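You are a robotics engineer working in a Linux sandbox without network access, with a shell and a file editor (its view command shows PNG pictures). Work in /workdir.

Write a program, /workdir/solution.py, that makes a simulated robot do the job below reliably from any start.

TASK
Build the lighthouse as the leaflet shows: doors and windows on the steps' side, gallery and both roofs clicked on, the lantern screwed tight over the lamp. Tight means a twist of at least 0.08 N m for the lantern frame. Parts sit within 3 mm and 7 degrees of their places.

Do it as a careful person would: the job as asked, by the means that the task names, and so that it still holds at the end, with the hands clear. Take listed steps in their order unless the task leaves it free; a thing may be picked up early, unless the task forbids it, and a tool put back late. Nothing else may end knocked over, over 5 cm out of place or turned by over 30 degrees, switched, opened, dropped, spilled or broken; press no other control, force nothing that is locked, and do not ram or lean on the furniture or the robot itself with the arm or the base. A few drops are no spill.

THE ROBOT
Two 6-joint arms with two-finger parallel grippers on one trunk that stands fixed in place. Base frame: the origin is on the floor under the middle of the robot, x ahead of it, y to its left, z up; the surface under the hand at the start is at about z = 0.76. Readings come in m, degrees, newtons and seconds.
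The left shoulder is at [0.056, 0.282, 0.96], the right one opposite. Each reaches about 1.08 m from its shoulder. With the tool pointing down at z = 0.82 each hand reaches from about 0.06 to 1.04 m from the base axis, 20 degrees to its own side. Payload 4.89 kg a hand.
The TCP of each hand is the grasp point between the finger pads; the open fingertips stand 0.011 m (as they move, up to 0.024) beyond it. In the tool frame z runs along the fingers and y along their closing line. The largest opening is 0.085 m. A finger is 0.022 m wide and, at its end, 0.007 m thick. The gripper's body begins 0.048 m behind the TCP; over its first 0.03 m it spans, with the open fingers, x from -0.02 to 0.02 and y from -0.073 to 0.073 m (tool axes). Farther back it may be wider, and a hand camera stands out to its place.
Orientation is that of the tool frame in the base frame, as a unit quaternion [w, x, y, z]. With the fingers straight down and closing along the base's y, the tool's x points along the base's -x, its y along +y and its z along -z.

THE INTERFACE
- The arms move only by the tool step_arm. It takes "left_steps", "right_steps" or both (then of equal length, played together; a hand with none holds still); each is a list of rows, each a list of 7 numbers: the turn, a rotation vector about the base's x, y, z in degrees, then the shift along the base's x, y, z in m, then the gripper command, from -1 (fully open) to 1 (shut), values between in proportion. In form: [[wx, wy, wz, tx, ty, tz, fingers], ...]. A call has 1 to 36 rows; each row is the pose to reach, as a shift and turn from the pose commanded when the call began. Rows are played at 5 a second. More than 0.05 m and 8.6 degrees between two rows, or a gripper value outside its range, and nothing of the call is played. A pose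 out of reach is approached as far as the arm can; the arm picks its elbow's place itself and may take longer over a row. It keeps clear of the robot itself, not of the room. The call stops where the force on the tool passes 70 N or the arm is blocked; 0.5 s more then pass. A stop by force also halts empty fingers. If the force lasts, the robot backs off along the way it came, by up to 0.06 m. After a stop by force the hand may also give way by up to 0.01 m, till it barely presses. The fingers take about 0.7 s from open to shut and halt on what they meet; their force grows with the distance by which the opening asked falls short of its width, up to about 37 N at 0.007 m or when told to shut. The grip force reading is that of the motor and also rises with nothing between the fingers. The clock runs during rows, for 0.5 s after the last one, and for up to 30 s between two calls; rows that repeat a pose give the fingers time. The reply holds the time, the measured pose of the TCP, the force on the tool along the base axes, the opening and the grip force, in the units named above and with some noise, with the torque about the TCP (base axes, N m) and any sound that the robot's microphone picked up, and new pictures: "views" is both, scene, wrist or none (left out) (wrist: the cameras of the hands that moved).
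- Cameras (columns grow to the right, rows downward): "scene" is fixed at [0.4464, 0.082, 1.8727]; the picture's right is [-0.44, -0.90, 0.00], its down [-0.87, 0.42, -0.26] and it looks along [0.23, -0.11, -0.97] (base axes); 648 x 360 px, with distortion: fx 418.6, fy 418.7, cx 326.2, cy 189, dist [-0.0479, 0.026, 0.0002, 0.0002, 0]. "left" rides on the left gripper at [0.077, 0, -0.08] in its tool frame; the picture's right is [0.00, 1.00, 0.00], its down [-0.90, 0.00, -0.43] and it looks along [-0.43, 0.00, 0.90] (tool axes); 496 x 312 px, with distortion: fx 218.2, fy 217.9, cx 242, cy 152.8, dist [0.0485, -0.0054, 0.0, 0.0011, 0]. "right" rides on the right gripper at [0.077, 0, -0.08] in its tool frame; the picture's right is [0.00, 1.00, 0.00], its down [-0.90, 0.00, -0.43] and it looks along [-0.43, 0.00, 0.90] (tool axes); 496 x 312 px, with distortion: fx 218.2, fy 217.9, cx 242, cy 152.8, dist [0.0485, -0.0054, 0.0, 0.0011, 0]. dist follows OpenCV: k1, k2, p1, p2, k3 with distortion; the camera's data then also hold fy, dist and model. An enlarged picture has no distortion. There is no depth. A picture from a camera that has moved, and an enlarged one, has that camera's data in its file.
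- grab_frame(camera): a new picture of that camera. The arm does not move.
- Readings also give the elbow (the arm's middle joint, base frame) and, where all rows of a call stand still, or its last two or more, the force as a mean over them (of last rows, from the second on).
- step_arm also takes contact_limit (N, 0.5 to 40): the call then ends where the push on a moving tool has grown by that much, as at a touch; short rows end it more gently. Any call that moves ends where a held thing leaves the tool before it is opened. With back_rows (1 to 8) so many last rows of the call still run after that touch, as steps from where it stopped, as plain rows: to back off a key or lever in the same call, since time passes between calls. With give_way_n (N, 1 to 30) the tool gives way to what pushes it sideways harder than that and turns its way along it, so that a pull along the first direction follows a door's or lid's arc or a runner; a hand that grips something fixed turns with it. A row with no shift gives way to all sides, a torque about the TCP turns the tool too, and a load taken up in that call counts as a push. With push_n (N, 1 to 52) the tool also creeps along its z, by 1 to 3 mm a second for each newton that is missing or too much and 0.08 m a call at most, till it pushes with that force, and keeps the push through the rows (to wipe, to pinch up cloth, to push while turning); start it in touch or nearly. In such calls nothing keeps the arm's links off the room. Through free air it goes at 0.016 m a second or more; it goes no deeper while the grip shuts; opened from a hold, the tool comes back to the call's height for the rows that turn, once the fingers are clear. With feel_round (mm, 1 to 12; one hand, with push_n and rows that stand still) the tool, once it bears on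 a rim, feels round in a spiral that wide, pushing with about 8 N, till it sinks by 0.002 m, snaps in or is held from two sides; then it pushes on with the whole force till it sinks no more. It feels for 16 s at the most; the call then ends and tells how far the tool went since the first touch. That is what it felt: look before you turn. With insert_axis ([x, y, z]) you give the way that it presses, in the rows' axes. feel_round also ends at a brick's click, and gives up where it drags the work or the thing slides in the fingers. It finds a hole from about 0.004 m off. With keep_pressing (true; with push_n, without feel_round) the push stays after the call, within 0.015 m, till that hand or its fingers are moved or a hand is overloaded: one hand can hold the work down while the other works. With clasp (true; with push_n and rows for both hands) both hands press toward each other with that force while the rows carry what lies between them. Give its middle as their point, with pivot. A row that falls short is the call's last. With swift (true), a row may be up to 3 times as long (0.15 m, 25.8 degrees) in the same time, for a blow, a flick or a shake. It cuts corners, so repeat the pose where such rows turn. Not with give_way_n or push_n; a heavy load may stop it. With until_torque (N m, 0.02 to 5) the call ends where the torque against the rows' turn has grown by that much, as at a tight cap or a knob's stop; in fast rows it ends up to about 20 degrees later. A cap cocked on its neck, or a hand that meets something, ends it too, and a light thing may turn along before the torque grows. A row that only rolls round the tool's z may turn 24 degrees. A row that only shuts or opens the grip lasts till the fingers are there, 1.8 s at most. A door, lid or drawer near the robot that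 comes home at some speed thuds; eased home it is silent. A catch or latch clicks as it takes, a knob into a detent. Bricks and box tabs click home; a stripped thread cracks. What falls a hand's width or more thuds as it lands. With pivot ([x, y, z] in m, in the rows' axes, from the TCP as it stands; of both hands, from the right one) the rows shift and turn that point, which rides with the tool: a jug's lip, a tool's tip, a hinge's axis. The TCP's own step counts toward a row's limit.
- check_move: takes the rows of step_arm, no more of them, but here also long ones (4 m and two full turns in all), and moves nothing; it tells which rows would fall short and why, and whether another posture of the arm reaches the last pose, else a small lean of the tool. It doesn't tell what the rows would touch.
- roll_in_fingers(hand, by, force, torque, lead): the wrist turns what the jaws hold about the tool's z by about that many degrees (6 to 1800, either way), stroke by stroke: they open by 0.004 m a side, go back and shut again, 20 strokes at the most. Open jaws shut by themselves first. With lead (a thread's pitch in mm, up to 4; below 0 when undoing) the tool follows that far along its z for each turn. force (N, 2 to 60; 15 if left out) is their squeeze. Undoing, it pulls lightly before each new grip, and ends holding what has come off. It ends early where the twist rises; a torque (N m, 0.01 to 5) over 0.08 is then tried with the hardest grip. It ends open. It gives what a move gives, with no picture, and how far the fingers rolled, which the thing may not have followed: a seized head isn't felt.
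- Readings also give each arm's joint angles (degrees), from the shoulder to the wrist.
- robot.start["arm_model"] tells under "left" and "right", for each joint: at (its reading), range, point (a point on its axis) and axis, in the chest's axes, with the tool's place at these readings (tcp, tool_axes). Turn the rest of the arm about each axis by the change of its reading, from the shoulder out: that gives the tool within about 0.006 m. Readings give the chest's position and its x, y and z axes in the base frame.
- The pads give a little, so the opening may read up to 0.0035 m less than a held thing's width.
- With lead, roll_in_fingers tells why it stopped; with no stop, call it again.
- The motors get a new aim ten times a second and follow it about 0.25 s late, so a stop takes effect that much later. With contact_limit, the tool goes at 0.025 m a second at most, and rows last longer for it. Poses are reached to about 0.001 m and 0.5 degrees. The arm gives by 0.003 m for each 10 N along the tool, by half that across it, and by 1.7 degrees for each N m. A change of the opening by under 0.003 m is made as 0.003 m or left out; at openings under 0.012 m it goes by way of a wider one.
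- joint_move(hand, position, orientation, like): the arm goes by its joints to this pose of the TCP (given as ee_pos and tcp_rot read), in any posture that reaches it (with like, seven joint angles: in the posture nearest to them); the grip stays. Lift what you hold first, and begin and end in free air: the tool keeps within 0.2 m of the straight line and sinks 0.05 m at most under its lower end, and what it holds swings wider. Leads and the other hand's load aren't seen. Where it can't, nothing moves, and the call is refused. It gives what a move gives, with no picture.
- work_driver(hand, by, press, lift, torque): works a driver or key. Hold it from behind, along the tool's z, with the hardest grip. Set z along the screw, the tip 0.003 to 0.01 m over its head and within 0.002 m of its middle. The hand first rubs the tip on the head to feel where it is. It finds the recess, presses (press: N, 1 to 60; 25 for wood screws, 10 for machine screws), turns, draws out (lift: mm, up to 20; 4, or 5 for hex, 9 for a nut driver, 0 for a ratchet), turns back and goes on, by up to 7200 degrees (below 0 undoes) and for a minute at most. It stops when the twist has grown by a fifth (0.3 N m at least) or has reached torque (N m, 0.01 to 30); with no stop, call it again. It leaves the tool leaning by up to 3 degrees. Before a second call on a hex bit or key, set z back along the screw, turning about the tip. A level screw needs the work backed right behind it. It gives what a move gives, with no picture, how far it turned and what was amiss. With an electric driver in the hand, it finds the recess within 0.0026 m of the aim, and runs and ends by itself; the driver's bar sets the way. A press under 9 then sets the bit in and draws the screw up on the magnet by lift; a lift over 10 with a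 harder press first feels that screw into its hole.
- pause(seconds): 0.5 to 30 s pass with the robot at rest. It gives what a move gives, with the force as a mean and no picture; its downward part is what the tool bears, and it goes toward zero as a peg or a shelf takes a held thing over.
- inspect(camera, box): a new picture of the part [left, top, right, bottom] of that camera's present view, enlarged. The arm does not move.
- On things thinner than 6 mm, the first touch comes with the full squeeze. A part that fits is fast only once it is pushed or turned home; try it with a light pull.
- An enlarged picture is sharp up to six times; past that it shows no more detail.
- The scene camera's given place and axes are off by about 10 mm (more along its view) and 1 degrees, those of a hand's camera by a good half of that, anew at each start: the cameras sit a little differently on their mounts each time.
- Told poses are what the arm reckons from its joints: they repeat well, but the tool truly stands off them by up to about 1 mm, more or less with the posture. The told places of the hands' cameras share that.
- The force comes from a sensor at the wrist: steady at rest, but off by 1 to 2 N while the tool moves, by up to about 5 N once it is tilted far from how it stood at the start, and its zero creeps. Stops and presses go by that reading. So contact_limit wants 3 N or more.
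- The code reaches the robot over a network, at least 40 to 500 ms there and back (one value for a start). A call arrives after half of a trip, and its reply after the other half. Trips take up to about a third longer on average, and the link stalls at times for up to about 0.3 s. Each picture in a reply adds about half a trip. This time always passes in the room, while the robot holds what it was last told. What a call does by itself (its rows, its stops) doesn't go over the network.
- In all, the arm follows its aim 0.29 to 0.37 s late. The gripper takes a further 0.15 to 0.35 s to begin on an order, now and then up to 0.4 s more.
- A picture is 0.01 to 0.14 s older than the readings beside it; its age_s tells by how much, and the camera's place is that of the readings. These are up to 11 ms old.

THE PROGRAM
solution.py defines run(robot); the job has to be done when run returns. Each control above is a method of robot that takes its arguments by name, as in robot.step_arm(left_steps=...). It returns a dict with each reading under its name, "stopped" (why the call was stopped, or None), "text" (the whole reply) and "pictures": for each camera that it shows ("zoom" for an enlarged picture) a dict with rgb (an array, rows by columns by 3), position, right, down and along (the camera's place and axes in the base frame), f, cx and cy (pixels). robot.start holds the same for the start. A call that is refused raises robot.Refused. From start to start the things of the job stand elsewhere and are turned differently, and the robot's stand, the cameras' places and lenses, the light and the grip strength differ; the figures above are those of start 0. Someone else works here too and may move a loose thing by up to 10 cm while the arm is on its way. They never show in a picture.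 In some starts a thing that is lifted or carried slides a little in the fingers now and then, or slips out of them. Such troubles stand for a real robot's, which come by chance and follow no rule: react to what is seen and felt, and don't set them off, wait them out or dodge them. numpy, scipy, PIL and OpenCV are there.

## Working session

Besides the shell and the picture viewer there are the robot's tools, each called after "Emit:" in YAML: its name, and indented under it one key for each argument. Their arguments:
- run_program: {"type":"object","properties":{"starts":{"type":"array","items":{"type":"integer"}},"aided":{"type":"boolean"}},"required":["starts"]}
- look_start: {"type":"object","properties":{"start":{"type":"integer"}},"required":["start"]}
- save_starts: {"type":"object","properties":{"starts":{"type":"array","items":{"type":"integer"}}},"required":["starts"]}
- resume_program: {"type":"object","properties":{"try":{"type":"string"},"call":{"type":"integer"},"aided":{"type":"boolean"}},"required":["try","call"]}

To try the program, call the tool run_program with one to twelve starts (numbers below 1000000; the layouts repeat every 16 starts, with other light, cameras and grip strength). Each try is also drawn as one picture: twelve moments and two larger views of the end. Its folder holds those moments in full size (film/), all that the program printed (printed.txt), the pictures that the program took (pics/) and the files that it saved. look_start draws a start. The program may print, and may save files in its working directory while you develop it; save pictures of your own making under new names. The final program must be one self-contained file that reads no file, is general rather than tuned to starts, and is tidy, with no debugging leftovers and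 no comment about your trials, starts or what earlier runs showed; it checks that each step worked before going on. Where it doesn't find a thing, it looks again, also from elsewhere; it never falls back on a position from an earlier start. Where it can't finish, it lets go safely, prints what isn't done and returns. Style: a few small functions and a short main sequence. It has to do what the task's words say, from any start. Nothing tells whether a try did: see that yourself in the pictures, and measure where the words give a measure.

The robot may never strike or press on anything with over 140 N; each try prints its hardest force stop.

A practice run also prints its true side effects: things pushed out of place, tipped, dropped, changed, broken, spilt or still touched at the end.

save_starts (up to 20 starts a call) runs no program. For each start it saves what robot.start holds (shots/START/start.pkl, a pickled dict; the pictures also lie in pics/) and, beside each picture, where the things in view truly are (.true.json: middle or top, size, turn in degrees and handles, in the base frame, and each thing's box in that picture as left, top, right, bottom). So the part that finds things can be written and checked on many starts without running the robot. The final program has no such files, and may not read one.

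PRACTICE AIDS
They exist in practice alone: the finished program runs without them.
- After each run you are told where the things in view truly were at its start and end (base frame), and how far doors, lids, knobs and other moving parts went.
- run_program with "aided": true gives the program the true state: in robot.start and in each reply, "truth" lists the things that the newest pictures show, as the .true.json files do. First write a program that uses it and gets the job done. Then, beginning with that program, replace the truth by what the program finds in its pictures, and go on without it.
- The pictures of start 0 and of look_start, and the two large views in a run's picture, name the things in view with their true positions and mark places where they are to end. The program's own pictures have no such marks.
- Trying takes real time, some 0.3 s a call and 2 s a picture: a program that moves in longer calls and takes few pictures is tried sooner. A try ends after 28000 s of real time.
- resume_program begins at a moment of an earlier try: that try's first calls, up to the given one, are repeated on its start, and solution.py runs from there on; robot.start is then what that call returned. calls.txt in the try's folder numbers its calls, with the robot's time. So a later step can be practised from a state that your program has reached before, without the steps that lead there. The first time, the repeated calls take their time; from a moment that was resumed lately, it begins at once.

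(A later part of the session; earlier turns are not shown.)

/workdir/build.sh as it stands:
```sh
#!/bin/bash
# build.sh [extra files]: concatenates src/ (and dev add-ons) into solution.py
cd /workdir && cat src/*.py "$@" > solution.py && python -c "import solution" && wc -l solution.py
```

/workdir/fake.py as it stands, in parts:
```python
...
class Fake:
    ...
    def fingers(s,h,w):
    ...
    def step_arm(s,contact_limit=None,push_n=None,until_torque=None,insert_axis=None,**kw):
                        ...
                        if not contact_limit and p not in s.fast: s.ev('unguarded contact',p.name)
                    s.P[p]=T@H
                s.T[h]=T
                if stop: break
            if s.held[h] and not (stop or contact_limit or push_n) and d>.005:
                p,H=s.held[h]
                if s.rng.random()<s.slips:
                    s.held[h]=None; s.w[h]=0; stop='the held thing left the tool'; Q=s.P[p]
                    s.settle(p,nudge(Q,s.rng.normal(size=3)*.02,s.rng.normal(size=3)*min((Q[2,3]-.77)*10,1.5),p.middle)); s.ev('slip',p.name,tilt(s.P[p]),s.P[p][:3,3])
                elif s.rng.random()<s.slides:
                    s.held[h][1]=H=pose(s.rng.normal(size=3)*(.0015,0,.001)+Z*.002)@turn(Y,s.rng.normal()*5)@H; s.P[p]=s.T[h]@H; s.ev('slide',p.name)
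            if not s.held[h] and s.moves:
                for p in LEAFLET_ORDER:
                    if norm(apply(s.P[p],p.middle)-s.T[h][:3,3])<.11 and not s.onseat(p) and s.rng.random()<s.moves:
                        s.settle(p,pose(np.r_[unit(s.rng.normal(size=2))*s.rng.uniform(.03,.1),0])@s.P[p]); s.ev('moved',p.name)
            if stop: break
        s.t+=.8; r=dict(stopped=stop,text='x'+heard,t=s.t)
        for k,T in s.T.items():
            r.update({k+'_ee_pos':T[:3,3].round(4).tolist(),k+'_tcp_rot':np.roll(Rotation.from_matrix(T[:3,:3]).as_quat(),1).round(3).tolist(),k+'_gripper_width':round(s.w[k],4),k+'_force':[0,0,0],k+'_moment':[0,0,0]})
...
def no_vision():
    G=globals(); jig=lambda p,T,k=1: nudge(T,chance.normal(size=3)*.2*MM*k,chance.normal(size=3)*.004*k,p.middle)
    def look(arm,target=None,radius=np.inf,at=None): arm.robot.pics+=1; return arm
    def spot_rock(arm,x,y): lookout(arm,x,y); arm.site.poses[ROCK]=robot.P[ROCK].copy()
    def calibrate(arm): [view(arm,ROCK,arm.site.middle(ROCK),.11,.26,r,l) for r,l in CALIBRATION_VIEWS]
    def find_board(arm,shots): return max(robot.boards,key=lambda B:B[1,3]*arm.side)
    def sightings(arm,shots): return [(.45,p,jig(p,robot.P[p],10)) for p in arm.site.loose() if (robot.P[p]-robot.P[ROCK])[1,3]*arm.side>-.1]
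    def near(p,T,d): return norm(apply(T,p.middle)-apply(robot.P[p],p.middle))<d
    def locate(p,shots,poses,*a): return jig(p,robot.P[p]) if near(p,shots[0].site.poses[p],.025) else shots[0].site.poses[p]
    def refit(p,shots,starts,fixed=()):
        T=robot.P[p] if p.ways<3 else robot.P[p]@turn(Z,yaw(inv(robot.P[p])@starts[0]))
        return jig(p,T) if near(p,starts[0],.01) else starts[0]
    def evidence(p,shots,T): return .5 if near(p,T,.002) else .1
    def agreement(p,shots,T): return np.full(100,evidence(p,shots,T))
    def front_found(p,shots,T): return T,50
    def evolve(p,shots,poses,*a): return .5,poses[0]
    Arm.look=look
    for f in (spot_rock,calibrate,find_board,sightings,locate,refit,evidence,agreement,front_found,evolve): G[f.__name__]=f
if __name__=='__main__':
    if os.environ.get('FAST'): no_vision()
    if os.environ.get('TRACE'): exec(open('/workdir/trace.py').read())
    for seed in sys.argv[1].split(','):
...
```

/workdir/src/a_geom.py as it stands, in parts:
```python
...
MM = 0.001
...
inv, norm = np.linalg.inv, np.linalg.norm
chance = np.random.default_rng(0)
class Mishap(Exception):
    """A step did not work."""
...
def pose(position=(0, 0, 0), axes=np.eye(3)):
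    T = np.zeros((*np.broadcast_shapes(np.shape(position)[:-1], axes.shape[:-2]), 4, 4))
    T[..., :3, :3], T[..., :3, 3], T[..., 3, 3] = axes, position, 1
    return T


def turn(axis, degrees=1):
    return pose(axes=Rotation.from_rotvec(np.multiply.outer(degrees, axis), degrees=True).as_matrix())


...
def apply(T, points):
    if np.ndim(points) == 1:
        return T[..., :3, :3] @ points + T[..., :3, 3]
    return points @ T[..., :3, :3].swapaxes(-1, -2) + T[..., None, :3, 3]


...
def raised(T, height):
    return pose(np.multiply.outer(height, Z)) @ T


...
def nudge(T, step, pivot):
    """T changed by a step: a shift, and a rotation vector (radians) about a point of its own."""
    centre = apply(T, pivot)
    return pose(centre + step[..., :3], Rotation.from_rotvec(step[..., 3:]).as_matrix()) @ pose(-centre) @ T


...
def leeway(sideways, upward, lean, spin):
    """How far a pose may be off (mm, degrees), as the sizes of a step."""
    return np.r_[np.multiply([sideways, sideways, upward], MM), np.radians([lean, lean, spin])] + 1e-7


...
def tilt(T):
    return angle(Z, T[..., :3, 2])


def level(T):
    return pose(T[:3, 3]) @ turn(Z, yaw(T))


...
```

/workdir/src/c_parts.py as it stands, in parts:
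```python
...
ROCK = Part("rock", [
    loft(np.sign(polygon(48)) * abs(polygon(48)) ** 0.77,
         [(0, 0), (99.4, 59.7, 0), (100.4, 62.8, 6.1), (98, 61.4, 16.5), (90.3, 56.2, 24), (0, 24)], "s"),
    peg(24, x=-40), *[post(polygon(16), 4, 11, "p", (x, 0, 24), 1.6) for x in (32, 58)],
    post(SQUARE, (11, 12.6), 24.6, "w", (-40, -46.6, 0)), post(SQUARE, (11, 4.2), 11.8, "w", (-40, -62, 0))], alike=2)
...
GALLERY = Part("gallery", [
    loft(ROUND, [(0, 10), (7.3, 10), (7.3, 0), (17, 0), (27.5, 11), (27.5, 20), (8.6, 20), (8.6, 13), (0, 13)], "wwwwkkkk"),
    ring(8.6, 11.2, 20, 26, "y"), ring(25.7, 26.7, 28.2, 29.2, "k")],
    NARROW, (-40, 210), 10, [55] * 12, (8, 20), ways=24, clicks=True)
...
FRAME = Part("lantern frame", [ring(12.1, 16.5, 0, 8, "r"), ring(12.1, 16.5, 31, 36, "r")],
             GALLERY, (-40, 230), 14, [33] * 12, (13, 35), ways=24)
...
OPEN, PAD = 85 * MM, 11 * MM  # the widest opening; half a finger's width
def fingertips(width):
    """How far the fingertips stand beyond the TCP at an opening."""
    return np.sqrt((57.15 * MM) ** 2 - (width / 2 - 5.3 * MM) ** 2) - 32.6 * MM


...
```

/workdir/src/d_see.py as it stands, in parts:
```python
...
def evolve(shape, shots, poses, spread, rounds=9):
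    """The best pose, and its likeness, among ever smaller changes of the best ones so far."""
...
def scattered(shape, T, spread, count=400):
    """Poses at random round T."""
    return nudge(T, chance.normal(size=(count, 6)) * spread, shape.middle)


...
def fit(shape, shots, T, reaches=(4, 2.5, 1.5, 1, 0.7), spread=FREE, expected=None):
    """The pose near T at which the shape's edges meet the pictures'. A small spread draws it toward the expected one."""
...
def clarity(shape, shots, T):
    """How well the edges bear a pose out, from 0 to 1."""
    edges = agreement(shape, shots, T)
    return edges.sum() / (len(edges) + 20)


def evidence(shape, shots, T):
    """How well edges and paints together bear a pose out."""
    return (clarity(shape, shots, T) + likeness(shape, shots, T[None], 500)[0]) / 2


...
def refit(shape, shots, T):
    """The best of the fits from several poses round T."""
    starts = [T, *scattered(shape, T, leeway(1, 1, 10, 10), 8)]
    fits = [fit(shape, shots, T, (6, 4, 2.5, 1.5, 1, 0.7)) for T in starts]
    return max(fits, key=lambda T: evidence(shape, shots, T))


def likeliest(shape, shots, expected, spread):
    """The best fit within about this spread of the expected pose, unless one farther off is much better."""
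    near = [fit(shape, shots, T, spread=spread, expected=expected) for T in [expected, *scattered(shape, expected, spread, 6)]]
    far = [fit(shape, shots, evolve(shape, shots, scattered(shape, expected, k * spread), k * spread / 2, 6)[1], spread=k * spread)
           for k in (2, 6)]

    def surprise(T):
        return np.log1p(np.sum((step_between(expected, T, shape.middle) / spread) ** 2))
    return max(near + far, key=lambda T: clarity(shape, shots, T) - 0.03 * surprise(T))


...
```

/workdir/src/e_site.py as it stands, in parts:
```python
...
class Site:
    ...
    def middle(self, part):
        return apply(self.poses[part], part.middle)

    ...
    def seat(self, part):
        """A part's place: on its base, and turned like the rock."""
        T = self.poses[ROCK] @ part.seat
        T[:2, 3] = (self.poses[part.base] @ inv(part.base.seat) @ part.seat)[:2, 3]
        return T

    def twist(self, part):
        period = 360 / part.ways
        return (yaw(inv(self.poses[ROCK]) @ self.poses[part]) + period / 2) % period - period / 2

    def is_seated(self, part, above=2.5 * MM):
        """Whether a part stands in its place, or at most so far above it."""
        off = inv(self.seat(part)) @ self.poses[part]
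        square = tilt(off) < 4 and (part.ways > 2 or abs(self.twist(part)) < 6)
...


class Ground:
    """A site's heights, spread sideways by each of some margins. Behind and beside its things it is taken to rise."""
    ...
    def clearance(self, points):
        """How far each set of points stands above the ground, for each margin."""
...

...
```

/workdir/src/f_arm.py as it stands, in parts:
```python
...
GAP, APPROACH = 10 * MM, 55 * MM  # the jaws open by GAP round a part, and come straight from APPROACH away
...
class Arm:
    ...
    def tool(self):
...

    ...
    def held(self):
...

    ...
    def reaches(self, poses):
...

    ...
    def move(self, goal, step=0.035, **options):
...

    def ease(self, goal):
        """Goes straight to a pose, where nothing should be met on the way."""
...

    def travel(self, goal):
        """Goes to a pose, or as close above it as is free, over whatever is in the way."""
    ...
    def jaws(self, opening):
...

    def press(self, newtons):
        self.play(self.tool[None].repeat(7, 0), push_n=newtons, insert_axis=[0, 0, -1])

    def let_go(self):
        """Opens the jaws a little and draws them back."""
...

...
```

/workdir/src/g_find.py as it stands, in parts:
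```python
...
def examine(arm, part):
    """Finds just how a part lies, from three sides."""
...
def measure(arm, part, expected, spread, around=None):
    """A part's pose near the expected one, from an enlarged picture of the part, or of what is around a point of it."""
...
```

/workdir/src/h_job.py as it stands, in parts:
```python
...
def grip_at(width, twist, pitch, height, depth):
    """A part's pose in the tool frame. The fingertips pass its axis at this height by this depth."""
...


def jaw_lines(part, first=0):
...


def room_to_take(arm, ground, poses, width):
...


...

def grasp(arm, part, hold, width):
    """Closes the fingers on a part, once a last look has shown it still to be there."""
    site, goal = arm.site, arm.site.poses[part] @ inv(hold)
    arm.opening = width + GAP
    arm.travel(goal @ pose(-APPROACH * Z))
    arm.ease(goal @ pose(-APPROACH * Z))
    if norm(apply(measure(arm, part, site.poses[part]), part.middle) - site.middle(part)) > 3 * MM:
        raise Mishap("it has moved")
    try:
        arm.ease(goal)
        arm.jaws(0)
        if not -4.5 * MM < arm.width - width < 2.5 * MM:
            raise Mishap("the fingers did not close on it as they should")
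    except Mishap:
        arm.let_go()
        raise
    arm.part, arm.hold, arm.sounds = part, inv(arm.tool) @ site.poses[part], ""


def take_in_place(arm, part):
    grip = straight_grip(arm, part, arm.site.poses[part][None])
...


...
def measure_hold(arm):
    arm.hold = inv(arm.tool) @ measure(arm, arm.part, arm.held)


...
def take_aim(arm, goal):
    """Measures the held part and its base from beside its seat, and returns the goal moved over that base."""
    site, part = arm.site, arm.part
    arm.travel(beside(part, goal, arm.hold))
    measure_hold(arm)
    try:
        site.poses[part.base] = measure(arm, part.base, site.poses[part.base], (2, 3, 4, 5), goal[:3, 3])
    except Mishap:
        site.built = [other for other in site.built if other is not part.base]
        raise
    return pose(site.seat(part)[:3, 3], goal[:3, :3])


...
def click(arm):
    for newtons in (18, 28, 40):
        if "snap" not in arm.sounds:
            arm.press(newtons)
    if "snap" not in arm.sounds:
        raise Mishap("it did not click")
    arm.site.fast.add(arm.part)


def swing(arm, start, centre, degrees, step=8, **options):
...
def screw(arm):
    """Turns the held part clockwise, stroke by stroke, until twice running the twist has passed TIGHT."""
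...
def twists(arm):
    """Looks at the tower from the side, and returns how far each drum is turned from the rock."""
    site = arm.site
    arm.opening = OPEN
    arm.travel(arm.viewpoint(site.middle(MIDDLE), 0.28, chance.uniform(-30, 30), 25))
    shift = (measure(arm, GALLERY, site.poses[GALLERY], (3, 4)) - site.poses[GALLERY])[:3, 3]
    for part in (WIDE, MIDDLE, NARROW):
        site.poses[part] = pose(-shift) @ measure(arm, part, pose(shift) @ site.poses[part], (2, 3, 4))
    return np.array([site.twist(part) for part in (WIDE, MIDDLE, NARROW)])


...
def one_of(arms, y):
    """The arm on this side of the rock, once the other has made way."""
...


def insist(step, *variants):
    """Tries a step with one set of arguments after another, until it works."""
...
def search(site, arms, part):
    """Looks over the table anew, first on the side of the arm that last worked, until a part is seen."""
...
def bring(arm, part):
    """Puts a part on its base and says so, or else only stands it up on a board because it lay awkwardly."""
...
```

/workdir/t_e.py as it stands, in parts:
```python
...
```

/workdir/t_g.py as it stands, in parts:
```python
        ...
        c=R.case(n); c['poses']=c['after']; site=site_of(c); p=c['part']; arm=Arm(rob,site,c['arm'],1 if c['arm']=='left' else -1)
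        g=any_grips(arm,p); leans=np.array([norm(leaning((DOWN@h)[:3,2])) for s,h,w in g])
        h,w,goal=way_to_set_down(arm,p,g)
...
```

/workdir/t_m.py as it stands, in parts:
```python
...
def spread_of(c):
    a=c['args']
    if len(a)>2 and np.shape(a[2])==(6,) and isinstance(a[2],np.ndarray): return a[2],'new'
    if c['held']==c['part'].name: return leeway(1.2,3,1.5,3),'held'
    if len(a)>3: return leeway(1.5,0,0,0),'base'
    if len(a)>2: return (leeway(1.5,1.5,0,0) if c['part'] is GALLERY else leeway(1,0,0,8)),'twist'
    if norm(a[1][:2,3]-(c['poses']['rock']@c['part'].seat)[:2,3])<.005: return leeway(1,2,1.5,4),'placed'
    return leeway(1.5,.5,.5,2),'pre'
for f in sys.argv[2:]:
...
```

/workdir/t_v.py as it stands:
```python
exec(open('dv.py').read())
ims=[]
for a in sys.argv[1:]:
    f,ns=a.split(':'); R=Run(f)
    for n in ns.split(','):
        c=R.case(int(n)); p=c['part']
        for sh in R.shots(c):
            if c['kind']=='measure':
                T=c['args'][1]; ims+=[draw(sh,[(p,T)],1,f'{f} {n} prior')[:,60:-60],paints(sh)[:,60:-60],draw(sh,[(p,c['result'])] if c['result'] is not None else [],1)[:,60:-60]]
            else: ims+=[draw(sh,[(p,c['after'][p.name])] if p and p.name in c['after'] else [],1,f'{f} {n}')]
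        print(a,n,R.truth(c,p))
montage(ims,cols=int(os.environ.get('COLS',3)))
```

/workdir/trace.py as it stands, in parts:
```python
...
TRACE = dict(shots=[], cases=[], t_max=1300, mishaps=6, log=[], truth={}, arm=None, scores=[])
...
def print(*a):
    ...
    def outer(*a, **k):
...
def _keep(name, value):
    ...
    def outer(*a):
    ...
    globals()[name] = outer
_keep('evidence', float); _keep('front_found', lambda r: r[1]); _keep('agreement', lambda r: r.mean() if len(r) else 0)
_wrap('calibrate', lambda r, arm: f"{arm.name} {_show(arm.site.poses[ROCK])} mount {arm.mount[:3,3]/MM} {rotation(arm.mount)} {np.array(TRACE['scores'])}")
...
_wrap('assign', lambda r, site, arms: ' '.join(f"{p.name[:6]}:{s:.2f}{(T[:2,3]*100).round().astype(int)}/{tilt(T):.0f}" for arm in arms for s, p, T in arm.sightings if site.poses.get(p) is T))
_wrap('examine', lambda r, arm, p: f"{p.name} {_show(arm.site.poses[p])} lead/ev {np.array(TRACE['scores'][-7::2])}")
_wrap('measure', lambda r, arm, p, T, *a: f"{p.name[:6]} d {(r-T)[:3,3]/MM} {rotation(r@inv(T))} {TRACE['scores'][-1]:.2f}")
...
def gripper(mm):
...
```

View /workdir/v/a.png

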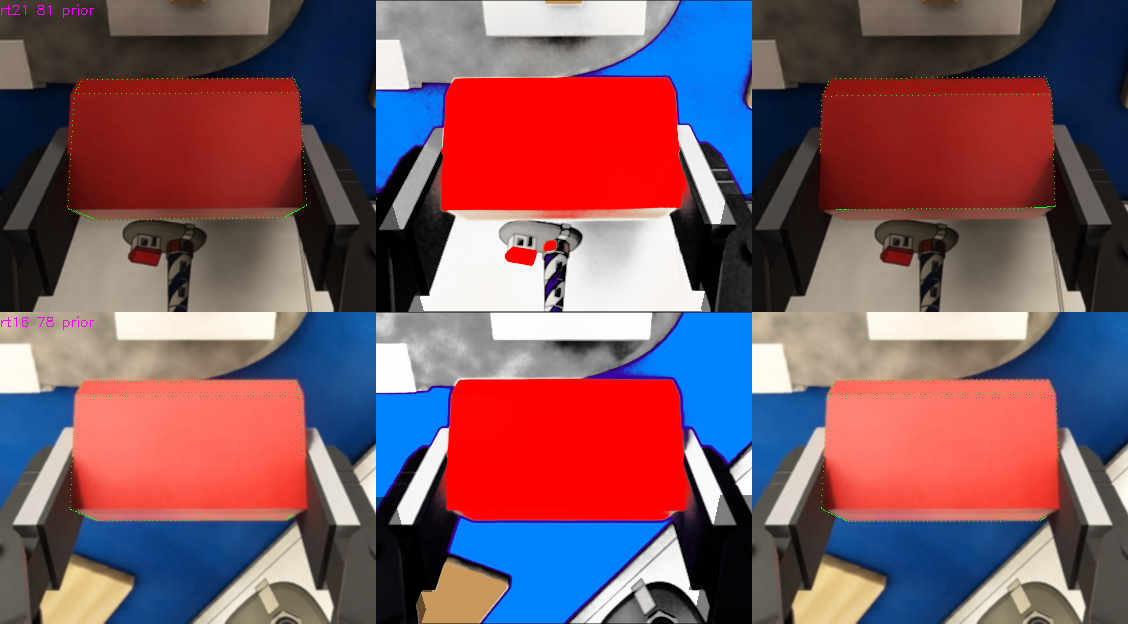

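```bash
cd /workdir && cat > ed.py <<'E'
def sub(f,*pairs):
    s=open('/workdir/src/'+f).read()
    for a,b in pairs:
        assert s.count(a)==1,(f,a,s.count(a)); s=s.replace(a,b)
    open('/workdir/src/'+f,'w').write(s)
def put(f,name,new):
    """replaces a top-level def (or a method, if indented) by new text"""
    import re
    s=open('/workdir/src/'+f).read(); ind=re.match(' *',new)[0]
    m=re.search(r'^'+ind+r'def '+name+r'\(.*\n(?:(?:'+ind+r'    .*)?\n)*',s,re.M); assert m,(f,name)
    tail=m[0][len(m[0].rstrip('\n')):]
    open('/workdir/src/'+f,'w').write(s[:m.start()]+(new.rstrip('\n')+tail if new.strip() else '')+s[m.end():])
E
python - <<'E'
from ed import *
put('d_see.py','likeliest','''def likeliest(shape, shots, expected, spread):
    """The best fit within about this spread of the expected pose, unless one farther off is much clearer."""
    starts, wide = [expected, *scattered(shape, expected, spread, 8)], leeway(4, 4, 10, 10)
    near = max((fit(shape, shots, T, spread=spread, expected=expected) for T in starts), key=lambda T: clarity(shape, shots, T))
    far = fit(shape, shots, evolve(shape, shots, scattered(shape, expected, wide), wide / 2, 6)[1])
    return far if clarity(shape, shots, far) > clarity(shape, shots, near) + 0.18 else near
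''')
sub('g_find.py',('< 0.27:','< 0.33:'))
sub('f_arm.py',('repeat(7, 0), push_n','repeat(9, 0), push_n'))
put('h_job.py','any_grips','''def firm_holds(part, width, twist):
    """Holds from all round at random, in which the pads cover enough of a part: the holds, and the lengths covered."""
    low, high = part.band[0] / 3, part.band[1]
    holds = grip_at(width, twist, *chance.uniform((-180, low, -4 * MM), (180, high, 14 * MM), (8000, 3)).T)
    x, _, z = np.moveaxis(apply(holds, np.outer(np.linspace(low, high, 20), Z)), -1, 0)
    bites = ((abs(x) < PAD - MM) & (z < fingertips(width) - MM)).mean(1) * (high - low)
    firm = bites > min(8 * MM, 0.6 * (high - low))
    return holds[firm], bites[firm]


def any_grips(arm, part):
    """Grips from any side that leave room for the hand: score, hold and width, the best first."""
    T, ground, options = arm.site.poses[part], Ground(arm.site, part), []
    for width, twist in jaw_lines(part, np.degrees(np.arctan2(T[2, 1], T[2, 0])) * (len(part.widths) > 4)):
        slant = abs((T @ turn(Z, twist))[2, 1])
        if slant < 0.55:
            holds, bites = firm_holds(part, width, twist)
            tools = T @ inv(holds)
            clear = ground.clearance(apply(tools, gripper(round(width / MM)).corners))[0] > 0
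            some = np.flatnonzero(clear & arm.reaches(tools))[:250]
            rooms = room_to_take(arm, ground, tools[some], width)
            options += [(np.sqrt(room) + 40 * bites[i] - 3 * slant, holds[i], width) for i, room in zip(some, rooms) if room]
    return sorted(options, key=lambda option: -option[0])
''')
put('h_job.py','grasp','''def grasp(arm, part, hold, width):
    """Closes the fingers on a part, once a last look has shown it still to be there."""
    site, before = arm.site, arm.site.middle(part)
    approach = site.poses[part] @ inv(hold) @ pose(-APPROACH * Z)
    arm.opening = width + GAP
    arm.travel(approach)
    arm.ease(approach)
    site.poses[part] = measure(arm, part, site.poses[part], leeway(1.5, 0.2, 0, 2))
    if norm(site.middle(part) - before) > 4 * MM:
        raise Mishap("it has moved")
    try:
        arm.ease(site.poses[part] @ inv(hold))
        arm.jaws(0)
        if not -4.5 * MM < arm.width - width < 2.5 * MM:
            raise Mishap("the fingers did not close on it as they should")
    except Mishap:
        arm.let_go()
        raise
    arm.part, arm.hold, arm.sounds = part, inv(arm.tool) @ site.poses[part], ""
''')
sub('h_job.py',('measure(arm, arm.part, arm.held)','measure(arm, arm.part, arm.held, leeway(1, 3, 0.3, 3))'),
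('site.poses[part.base], (2, 3, 4, 5), goal','site.poses[part.base], leeway(1.5, 0, 0, 0), goal'),
('site.poses[GALLERY], (3, 4))','site.poses[GALLERY], leeway(1.5, 1.5, 0, 0))'),
('@ site.poses[part], (2, 3, 4))','@ site.poses[part], leeway(1, 0, 0, 8))'))
put('h_job.py','click','''def press_on_top(arm, part):
    """Presses on a part with the tips of the shut fingers."""
    top = arm.site.seat(part)[:3, 3] + Z * (part.corners[:, 2].max() + 7 * MM)
    poised = pose(top, arm.tool[:3, :3]) @ pose(-fingertips(0) * Z)
    arm.ease(raised(poised, 0.012))
    arm.jaws(0)
    arm.ease(poised)
    arm.move(raised(poised, -0.012), 2 * MM, contact_limit=3)
    arm.press(35)
    arm.move(poised, 0.01)


def click(arm):
    """Presses the held part home. If the fingers slide down it before it clicks, they press on its top."""
    part = arm.part
    for newtons in (21, 27):
        if "snap" not in arm.sounds and arm.held[2, 3] > arm.site.seat(part)[2, 3] - 3 * MM:
            arm.press(newtons)
    if "snap" not in arm.sounds:
        arm.let_go()
        press_on_top(arm, part)
    if "snap" not in arm.sounds:
        raise Mishap("it did not click")
''')
sub('h_job.py',('''else 0
    arm.site.fast.add(arm.part)
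''','''else 0
'''))
put('h_job.py','add','''def finish(arm):
    """Clicks or screws the held part on, if it is that kind, lets go, and looks at how it sits."""
    site, part = arm.site, arm.part
    try:
        if part.clicks:
            click(arm)
        elif part is FRAME:
            screw(arm)
    finally:
        arm.let_go()
    site.fast.add(part)
    site.poses[part] = measure(arm, part, site.settled(part), leeway(1, 2, 1, 4))


def add(site, arms, part):
    """One go at getting a part into its place."""
    if part not in site.poses:
        search(site, arms, part)
    arm = one_of(arms, (site.middle(part) - site.middle(ROCK))[1])
    examine(arm, part)
    to_fasten = part.clicks or part is FRAME
    if not site.is_seated(part) or (to_fasten and part not in site.fast):
        site.fast.discard(part)
        if to_fasten and site.is_seated(part, 0.65 * part.entry):
            take_in_place(arm, part)
        elif not bring(arm, part):
            return
        finish(arm)
    if not site.is_seated(part):
        raise Mishap("it does not sit as it should")
    site.poses[part] = site.settled(part)
    site.built.append(part)
    if part is FRAME:
        insist(untwist, [arm], [arm])
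''')
sub('e_site.py',('''    def twist(self''','''    def settled(self, part):
        """A part's pose, made level and put at the height of its place."""
        return level(raised(self.poses[part], (self.seat(part) - self.poses[part])[2, 3]))

    def twist(self'''))
s=open('t_m.py').read().replace("leeway(1.2,3,1.5,3)","leeway(1,3,.3,3)").replace("leeway(1,2,1.5,4)","leeway(1,2,1,4)").replace("leeway(1.5,.5,.5,2)","leeway(1.5,.2,0,2)"); open('t_m.py','w').write(s)
s=open('fake.py').read()
s=s.replace("def refit(p,shots,starts,fixed=()):\n","def likeliest(p,shots,T,spread): return refit(p,shots,T)\n    def clarity(p,shots,T): return evidence(p,shots,T)\n    def refit(p,shots,T):\n        starts=[T]\n").replace("front_found,evolve)","front_found,evolve,likeliest,clarity)")
s=s.replace("nudge(Q,s.rng.normal(size=3)*.02,s.rng.normal(size=3)*min((Q[2,3]-.77)*10,1.5),p.middle)","nudge(Q,np.r_[s.rng.normal(size=3)*.02,s.rng.normal(size=3)*min((Q[2,3]-.77)*10,1.5)],p.middle)").replace("nudge(T,chance.normal(size=3)*.2*MM*k,chance.normal(size=3)*.004*k,p.middle)","scattered(p,T,leeway(.2,.2,.2,.2)*k,1)[0]")
s=s.replace("pose(s.rng.normal(size=3)*(.0015,0,.001)+Z*.002)@turn(Y,s.rng.normal()*5)@H","pose(s.rng.normal(size=3)*(.0005,0,.001)+Z*.003)@H")
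open('fake.py','w').write(s)
s=open('trace.py').read().replace("_keep('agreement', lambda r: r.mean() if len(r) else 0)","_keep('clarity', float)").replace("np.array(TRACE['scores'][-7::2])","np.array(TRACE['scores'][-7::2])"); open('trace.py','w').write(s)
E
export OMP_NUM_THREADS=1; time python t_g.py; (python t_m.py held 013_start16 013_start22 013_start29 > o1.txt &  python t_m.py held 013_start21 013_start23 > o2.txt; wait); cat o1.txt o2.txt | python -c "
import sys,re
for l in sys.stdin:
    m=re.match(r'(\d+) (\d+) (\w+) (.*?) \[(.*?)\] \[(.*?)\] ([\d.]+)',l)
    d=[abs(float(x)) for x in m[5].split()]; r=[abs(float(x)) for x in m[6].split()]
    if max(d)>1.6 or max(r[:2])>0 or r[2]>2: print(re.sub(' +',' ',l),end='')
"
```

```text
21 358 [0.53 0.   0.77] [-0.06  1.    0.01] 410 [ 0  3 12 26 71 92 94 57 32 11 12  0] 0 [ 0.58 -0.21  0.77] back 0.79
21 377 [0.57 0.18 0.78] [-0.96 -0.26  0.01] 412 [  2   4  13  36  64 103  95  52  28  11   3   1] 0 [0.56 0.22 0.77] back 0.79
21 396 [0.57 0.17 0.78] [-1.    0.1   0.01] 211 [ 1  7 10 15 21 55 54 24  9  9  6  0] 0 [0.61 0.19 0.77] back 0.79
21 414 [0.57 0.19 0.78] [-0.99  0.13  0.01] 212 [ 0  3 10 17 23 59 48 24 10 10  7  1] 0 [0.56 0.18 0.77] back 0.79
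21 432 [0.59 0.22 0.78] [-0.99  0.11 -0.  ] 222 [ 0  4 13 10 20 61 56 27 11  9 11  0] 0 [0.59 0.22 0.77] back 0.79
21 452 [0.58 0.23 0.78] [-0.97  0.23  0.01] 210 [ 0  0 14 11 26 49 49 28 15 13  5  0] 0 [0.58 0.24 0.77] back 0.79
29 261 [ 0.81 -0.28  0.77] [ 1.   -0.    0.01] 234 [ 0  0  0  0 15 53 80 33 31 17  5  0] 90 [ 0.75 -0.35  0.78] back 0.82
16 451 [ 0.67 -0.06  0.77] [-0.07 -1.   -0.  ] 238 [ 3 12 23 54 46 60 40  0  0  0  0  0] 0 [ 0.64 -0.27  0.77] back 0.84
16 471 [ 0.64 -0.18  0.78] [-0.99 -0.16  0.01] 209 [ 3  3 12 11 15 56 55 26 15 10  3  0] 0 [ 0.63 -0.24  0.77] back 0.84
16 163 held middle dr [-2. 0.2 0. ] [0. 0. 1.] 0.56 true [-0.6 0.3 1.1] 0
16 384 held lamp [-1.8 0.4 -1. ] [-0. 0. -0.] 0.58 true [ -0.9 -0.3 -12.9] 178
22 55 held cottage [-1.3 0.1 -2. ] [-0. -0. 0.] 0.72 true [-1.8 -0. -3. ] 0
22 78 held cottage r [-0.5 -0.5 -4.5] [-0. -0. 1.] 0.68 true [-0.2 0.1 -5.6] 2
22 106 held plinth [ 1.7 -0.2 0.4] [0. 0. 0.] 0.82 true [ 1. -0.5 -0.2] 0
21 56 held cottage [-0.5 0. -1.7] [ 0. -0. -0.] 0.66 true [-0.1 0.8 -1.9] 1
21 148 held wide drum [-1.2 0.5 -1.9] [ 0. 0. -2.] 0.62 true [ 0.1 -0.6 -1.3] 0
21 246 held lamp [ 0.1 -0.5 -1.7] [ 0. -0. -0.] 0.47 true [ 1. -1. -2.8] 0
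23 106 held plinth [-1.5 0.9 -2.3] [ 0. -0. -1.] 0.79 true [-0.3 0.9 -2.1] 1
23 181 held middle dr [ 0.1 0.1 -3.5] [ 0. 0. -3.] 0.59 true [-0.7 0.2 -3.6] 0
real	0m12.110s
user	0m11.018s
sys	0m0.499s
```

```bash
cd /workdir && export OMP_NUM_THREADS=1; (FAST=1 timeout 500 python fake.py 1,7,13,6 0.01 0.004 0.01 > o1.txt 2>&1 & FAST=1 timeout 500 python fake.py 3,14,15,12 0.01 0.004 0.01 > o2.txt 2>&1; wait); cat o1.txt o2.txt | grep -v "world.*\(slide\|moved\)" | cut -c1-170
```

```text
   [world 95s] slip cottage 0.26773536321020625 [ 0.6  -0.2   0.77]
The cottage: it slipped out of the fingers.
The cottage roof: it is not where it was seen.
The middle drum: it is not where it was seen.
The narrow drum: it is not where it was seen.
   [world 425s] released tilted narrow drum 89.98057146081631
The narrow drum: it is not where it was seen.
The narrow drum: it is not where it was seen.
The narrow drum: it is not where it was seen.
The lantern frame: it is not where it was seen.
The pointed roof: it is not where it was seen.
The lighthouse is built.
== 1 OK t=915 calls=329 pics=162 {'moved': 15, 'slip': 1, 'released tilted': 1, 'slide': 1} 43s
The cottage: it is not where it was seen.
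The wide drum: it is not where it was seen.
The wide drum: it is not where it was seen.
The wide drum: it is not where it was seen.
The wide drum: the fingers did not close on it as they should.
The wide drum: the wide drum is not where it should be.
The wide drum: the wide drum is not where it should be.
The wide drum: it is not where it was seen.
The wide drum: the fingers did not close on it as they should.
The narrow drum: it is not where it was seen.
The gallery: the gallery is not where it should be.
The gallery: it is not where it was seen.
The gallery: the fingers did not close on it as they should.
The lamp: it is not where it was seen.
   [world 796s] touch lantern frame
The lantern frame: something was in the way.
The lantern frame: the fingers did not close on it as they should.
The lantern frame: the fingers did not close on it as they should.
The lantern frame: it is not where it was seen.
The pointed roof: it is not where it was seen.
The pointed roof: it is not where it was seen.
The pointed roof: it is not where it was seen.
The pointed roof: it is not where it was seen.
The pointed roof: it is not where it was seen.
The lighthouse is built.
== 7 OK t=1308 calls=490 pics=249 {'moved': 26, 'slide': 3, 'touch': 1} 64s
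The cottage: the cottage is not where it should be.
The cottage roof: it is not where it was seen.
The plinth: it is not where it was seen.
The narrow drum: it is not where it was seen.
The narrow drum: it is not where it was seen.
The gallery: it is not where it was seen.
   [world 567s] released tilted lamp 90.31241300031627
The lamp: it is not where it was seen.
The lamp: the fingers did not close on it as they should.
The pointed roof: it is not where it was seen.
The lighthouse is built.
== 13 OK t=915 calls=330 pics=163 {'moved': 12, 'slide': 3, 'released tilted': 1} 38s
The cottage roof: the fingers did not close on it as they should.
The cottage roof: it is not where it was seen.
The cottage roof: the fingers did not close on it as they should.
The cottage roof: the fingers did not close on it as they should.
The cottage roof: it is not where it was seen.
The plinth: it is not where it was seen.
The plinth: it is not where it was seen.
The narrow drum: it is not where it was seen.
The narrow drum: the narrow drum is not where it should be.
The narrow drum: it is not where it was seen.
The narrow drum: it is not where it was seen.
The narrow drum: it is not where it was seen.
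The pointed roof: it is not where it was seen.
The pointed roof: the pointed roof is not where it should be.
The pointed roof: the pointed roof is not where it should be.
The lighthouse is built.
== 6 OK t=1113 calls=438 pics=198 {'moved': 17, 'slide': 2} 53s
   [world 98s] slip cottage 0.18247005462241694 [ 0.76 -0.11  0.78]
The cottage: it slipped out of the fingers.
The plinth: it is not where it was seen.
The plinth: it is not where it was seen.
   [world 266s] slip plinth 0.14323919648812106 [0.69 0.37 0.77]
The plinth: it slipped out of the fingers.
The plinth: it is not where it was seen.
The middle drum: it is not where it was seen.
   [world 413s] touch middle drum
The middle drum: something was in the way.
The middle drum: it is not where it was seen.
The middle drum: it is not where it was seen.
The narrow drum: the narrow drum is not where it should be.
The narrow drum: it is not where it was seen.
The narrow drum: it is not where it was seen.
The narrow drum: the narrow drum is not where it should be.
The gallery: the fingers did not close on it as they should.
The lamp: the lamp is not where it should be.
The lantern frame: it is not where it was seen.
The lantern frame: the lantern frame is not where it should be.
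The lantern frame: it is not where it was seen.
The pointed roof: the pointed roof is not where it should be.
The pointed roof: the fingers did not close on it as they should.
   [world 1138s] slip pointed roof 0.00011459665254114654 [ 0.79 -0.35  0.77]
The pointed roof: it slipped out of the fingers.
The pointed roof: the fingers did not close on it as they should.
The lighthouse is built.
== 3 OK t=1239 calls=443 pics=248 {'slip': 3, 'moved': 23, 'slide': 1, 'touch': 1} 59s
The cottage: it is not where it was seen.
The cottage roof: it is not where it was seen.
   [world 231s] slip plinth 0.143239196205687 [0.68 0.05 0.76]
The plinth: it slipped out of the fingers.
The plinth: it is not where it was seen.
The middle drum: the fingers did not close on it as they should.
The lamp: it is not where it was seen.
The lamp: it is not where it was seen.
The lamp: it is not where it was seen.
The lamp: it is not where it was seen.
The lamp: it is not where it was seen.
The lighthouse is built.
== 14 OK t=942 calls=351 pics=164 {'moved': 11, 'slide': 3, 'slip': 1} 37s
The cottage roof: it is not where it was seen.
The cottage roof: the fingers did not close on it as they should.
The cottage roof: it is not where it was seen.
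The gallery: the gallery is not where it should be.
The lamp: it is not where it was seen.
   [world 585s] released tilted lantern frame 24.75139667645098
The lantern frame: it is not where it was seen.
The lantern frame: it is not where it was seen.
The lantern frame: the lantern frame is not where it should be.
The lantern frame: the lantern frame is not where it should be.
The lighthouse is built.
== 15 OK t=878 calls=320 pics=152 {'slide': 1, 'moved': 11, 'released tilted': 1} 36s
The cottage roof: it is not where it was seen.
The wide drum: it is not where it was seen.
   [world 280s] touch wide drum
The wide drum: something was in the way.
The gallery: the gallery is not where it should be.
The lamp: it is not where it was seen.
The lamp: the fingers did not close on it as they should.
The lamp: the lamp is not where it should be.
The lighthouse is built.
== 12 OK t=892 calls=374 pics=143 {'moved': 10, 'touch': 1} 35s
```

```bash
cd /workdir
./build.sh trace.py
```

```text
1395 solution.py
```

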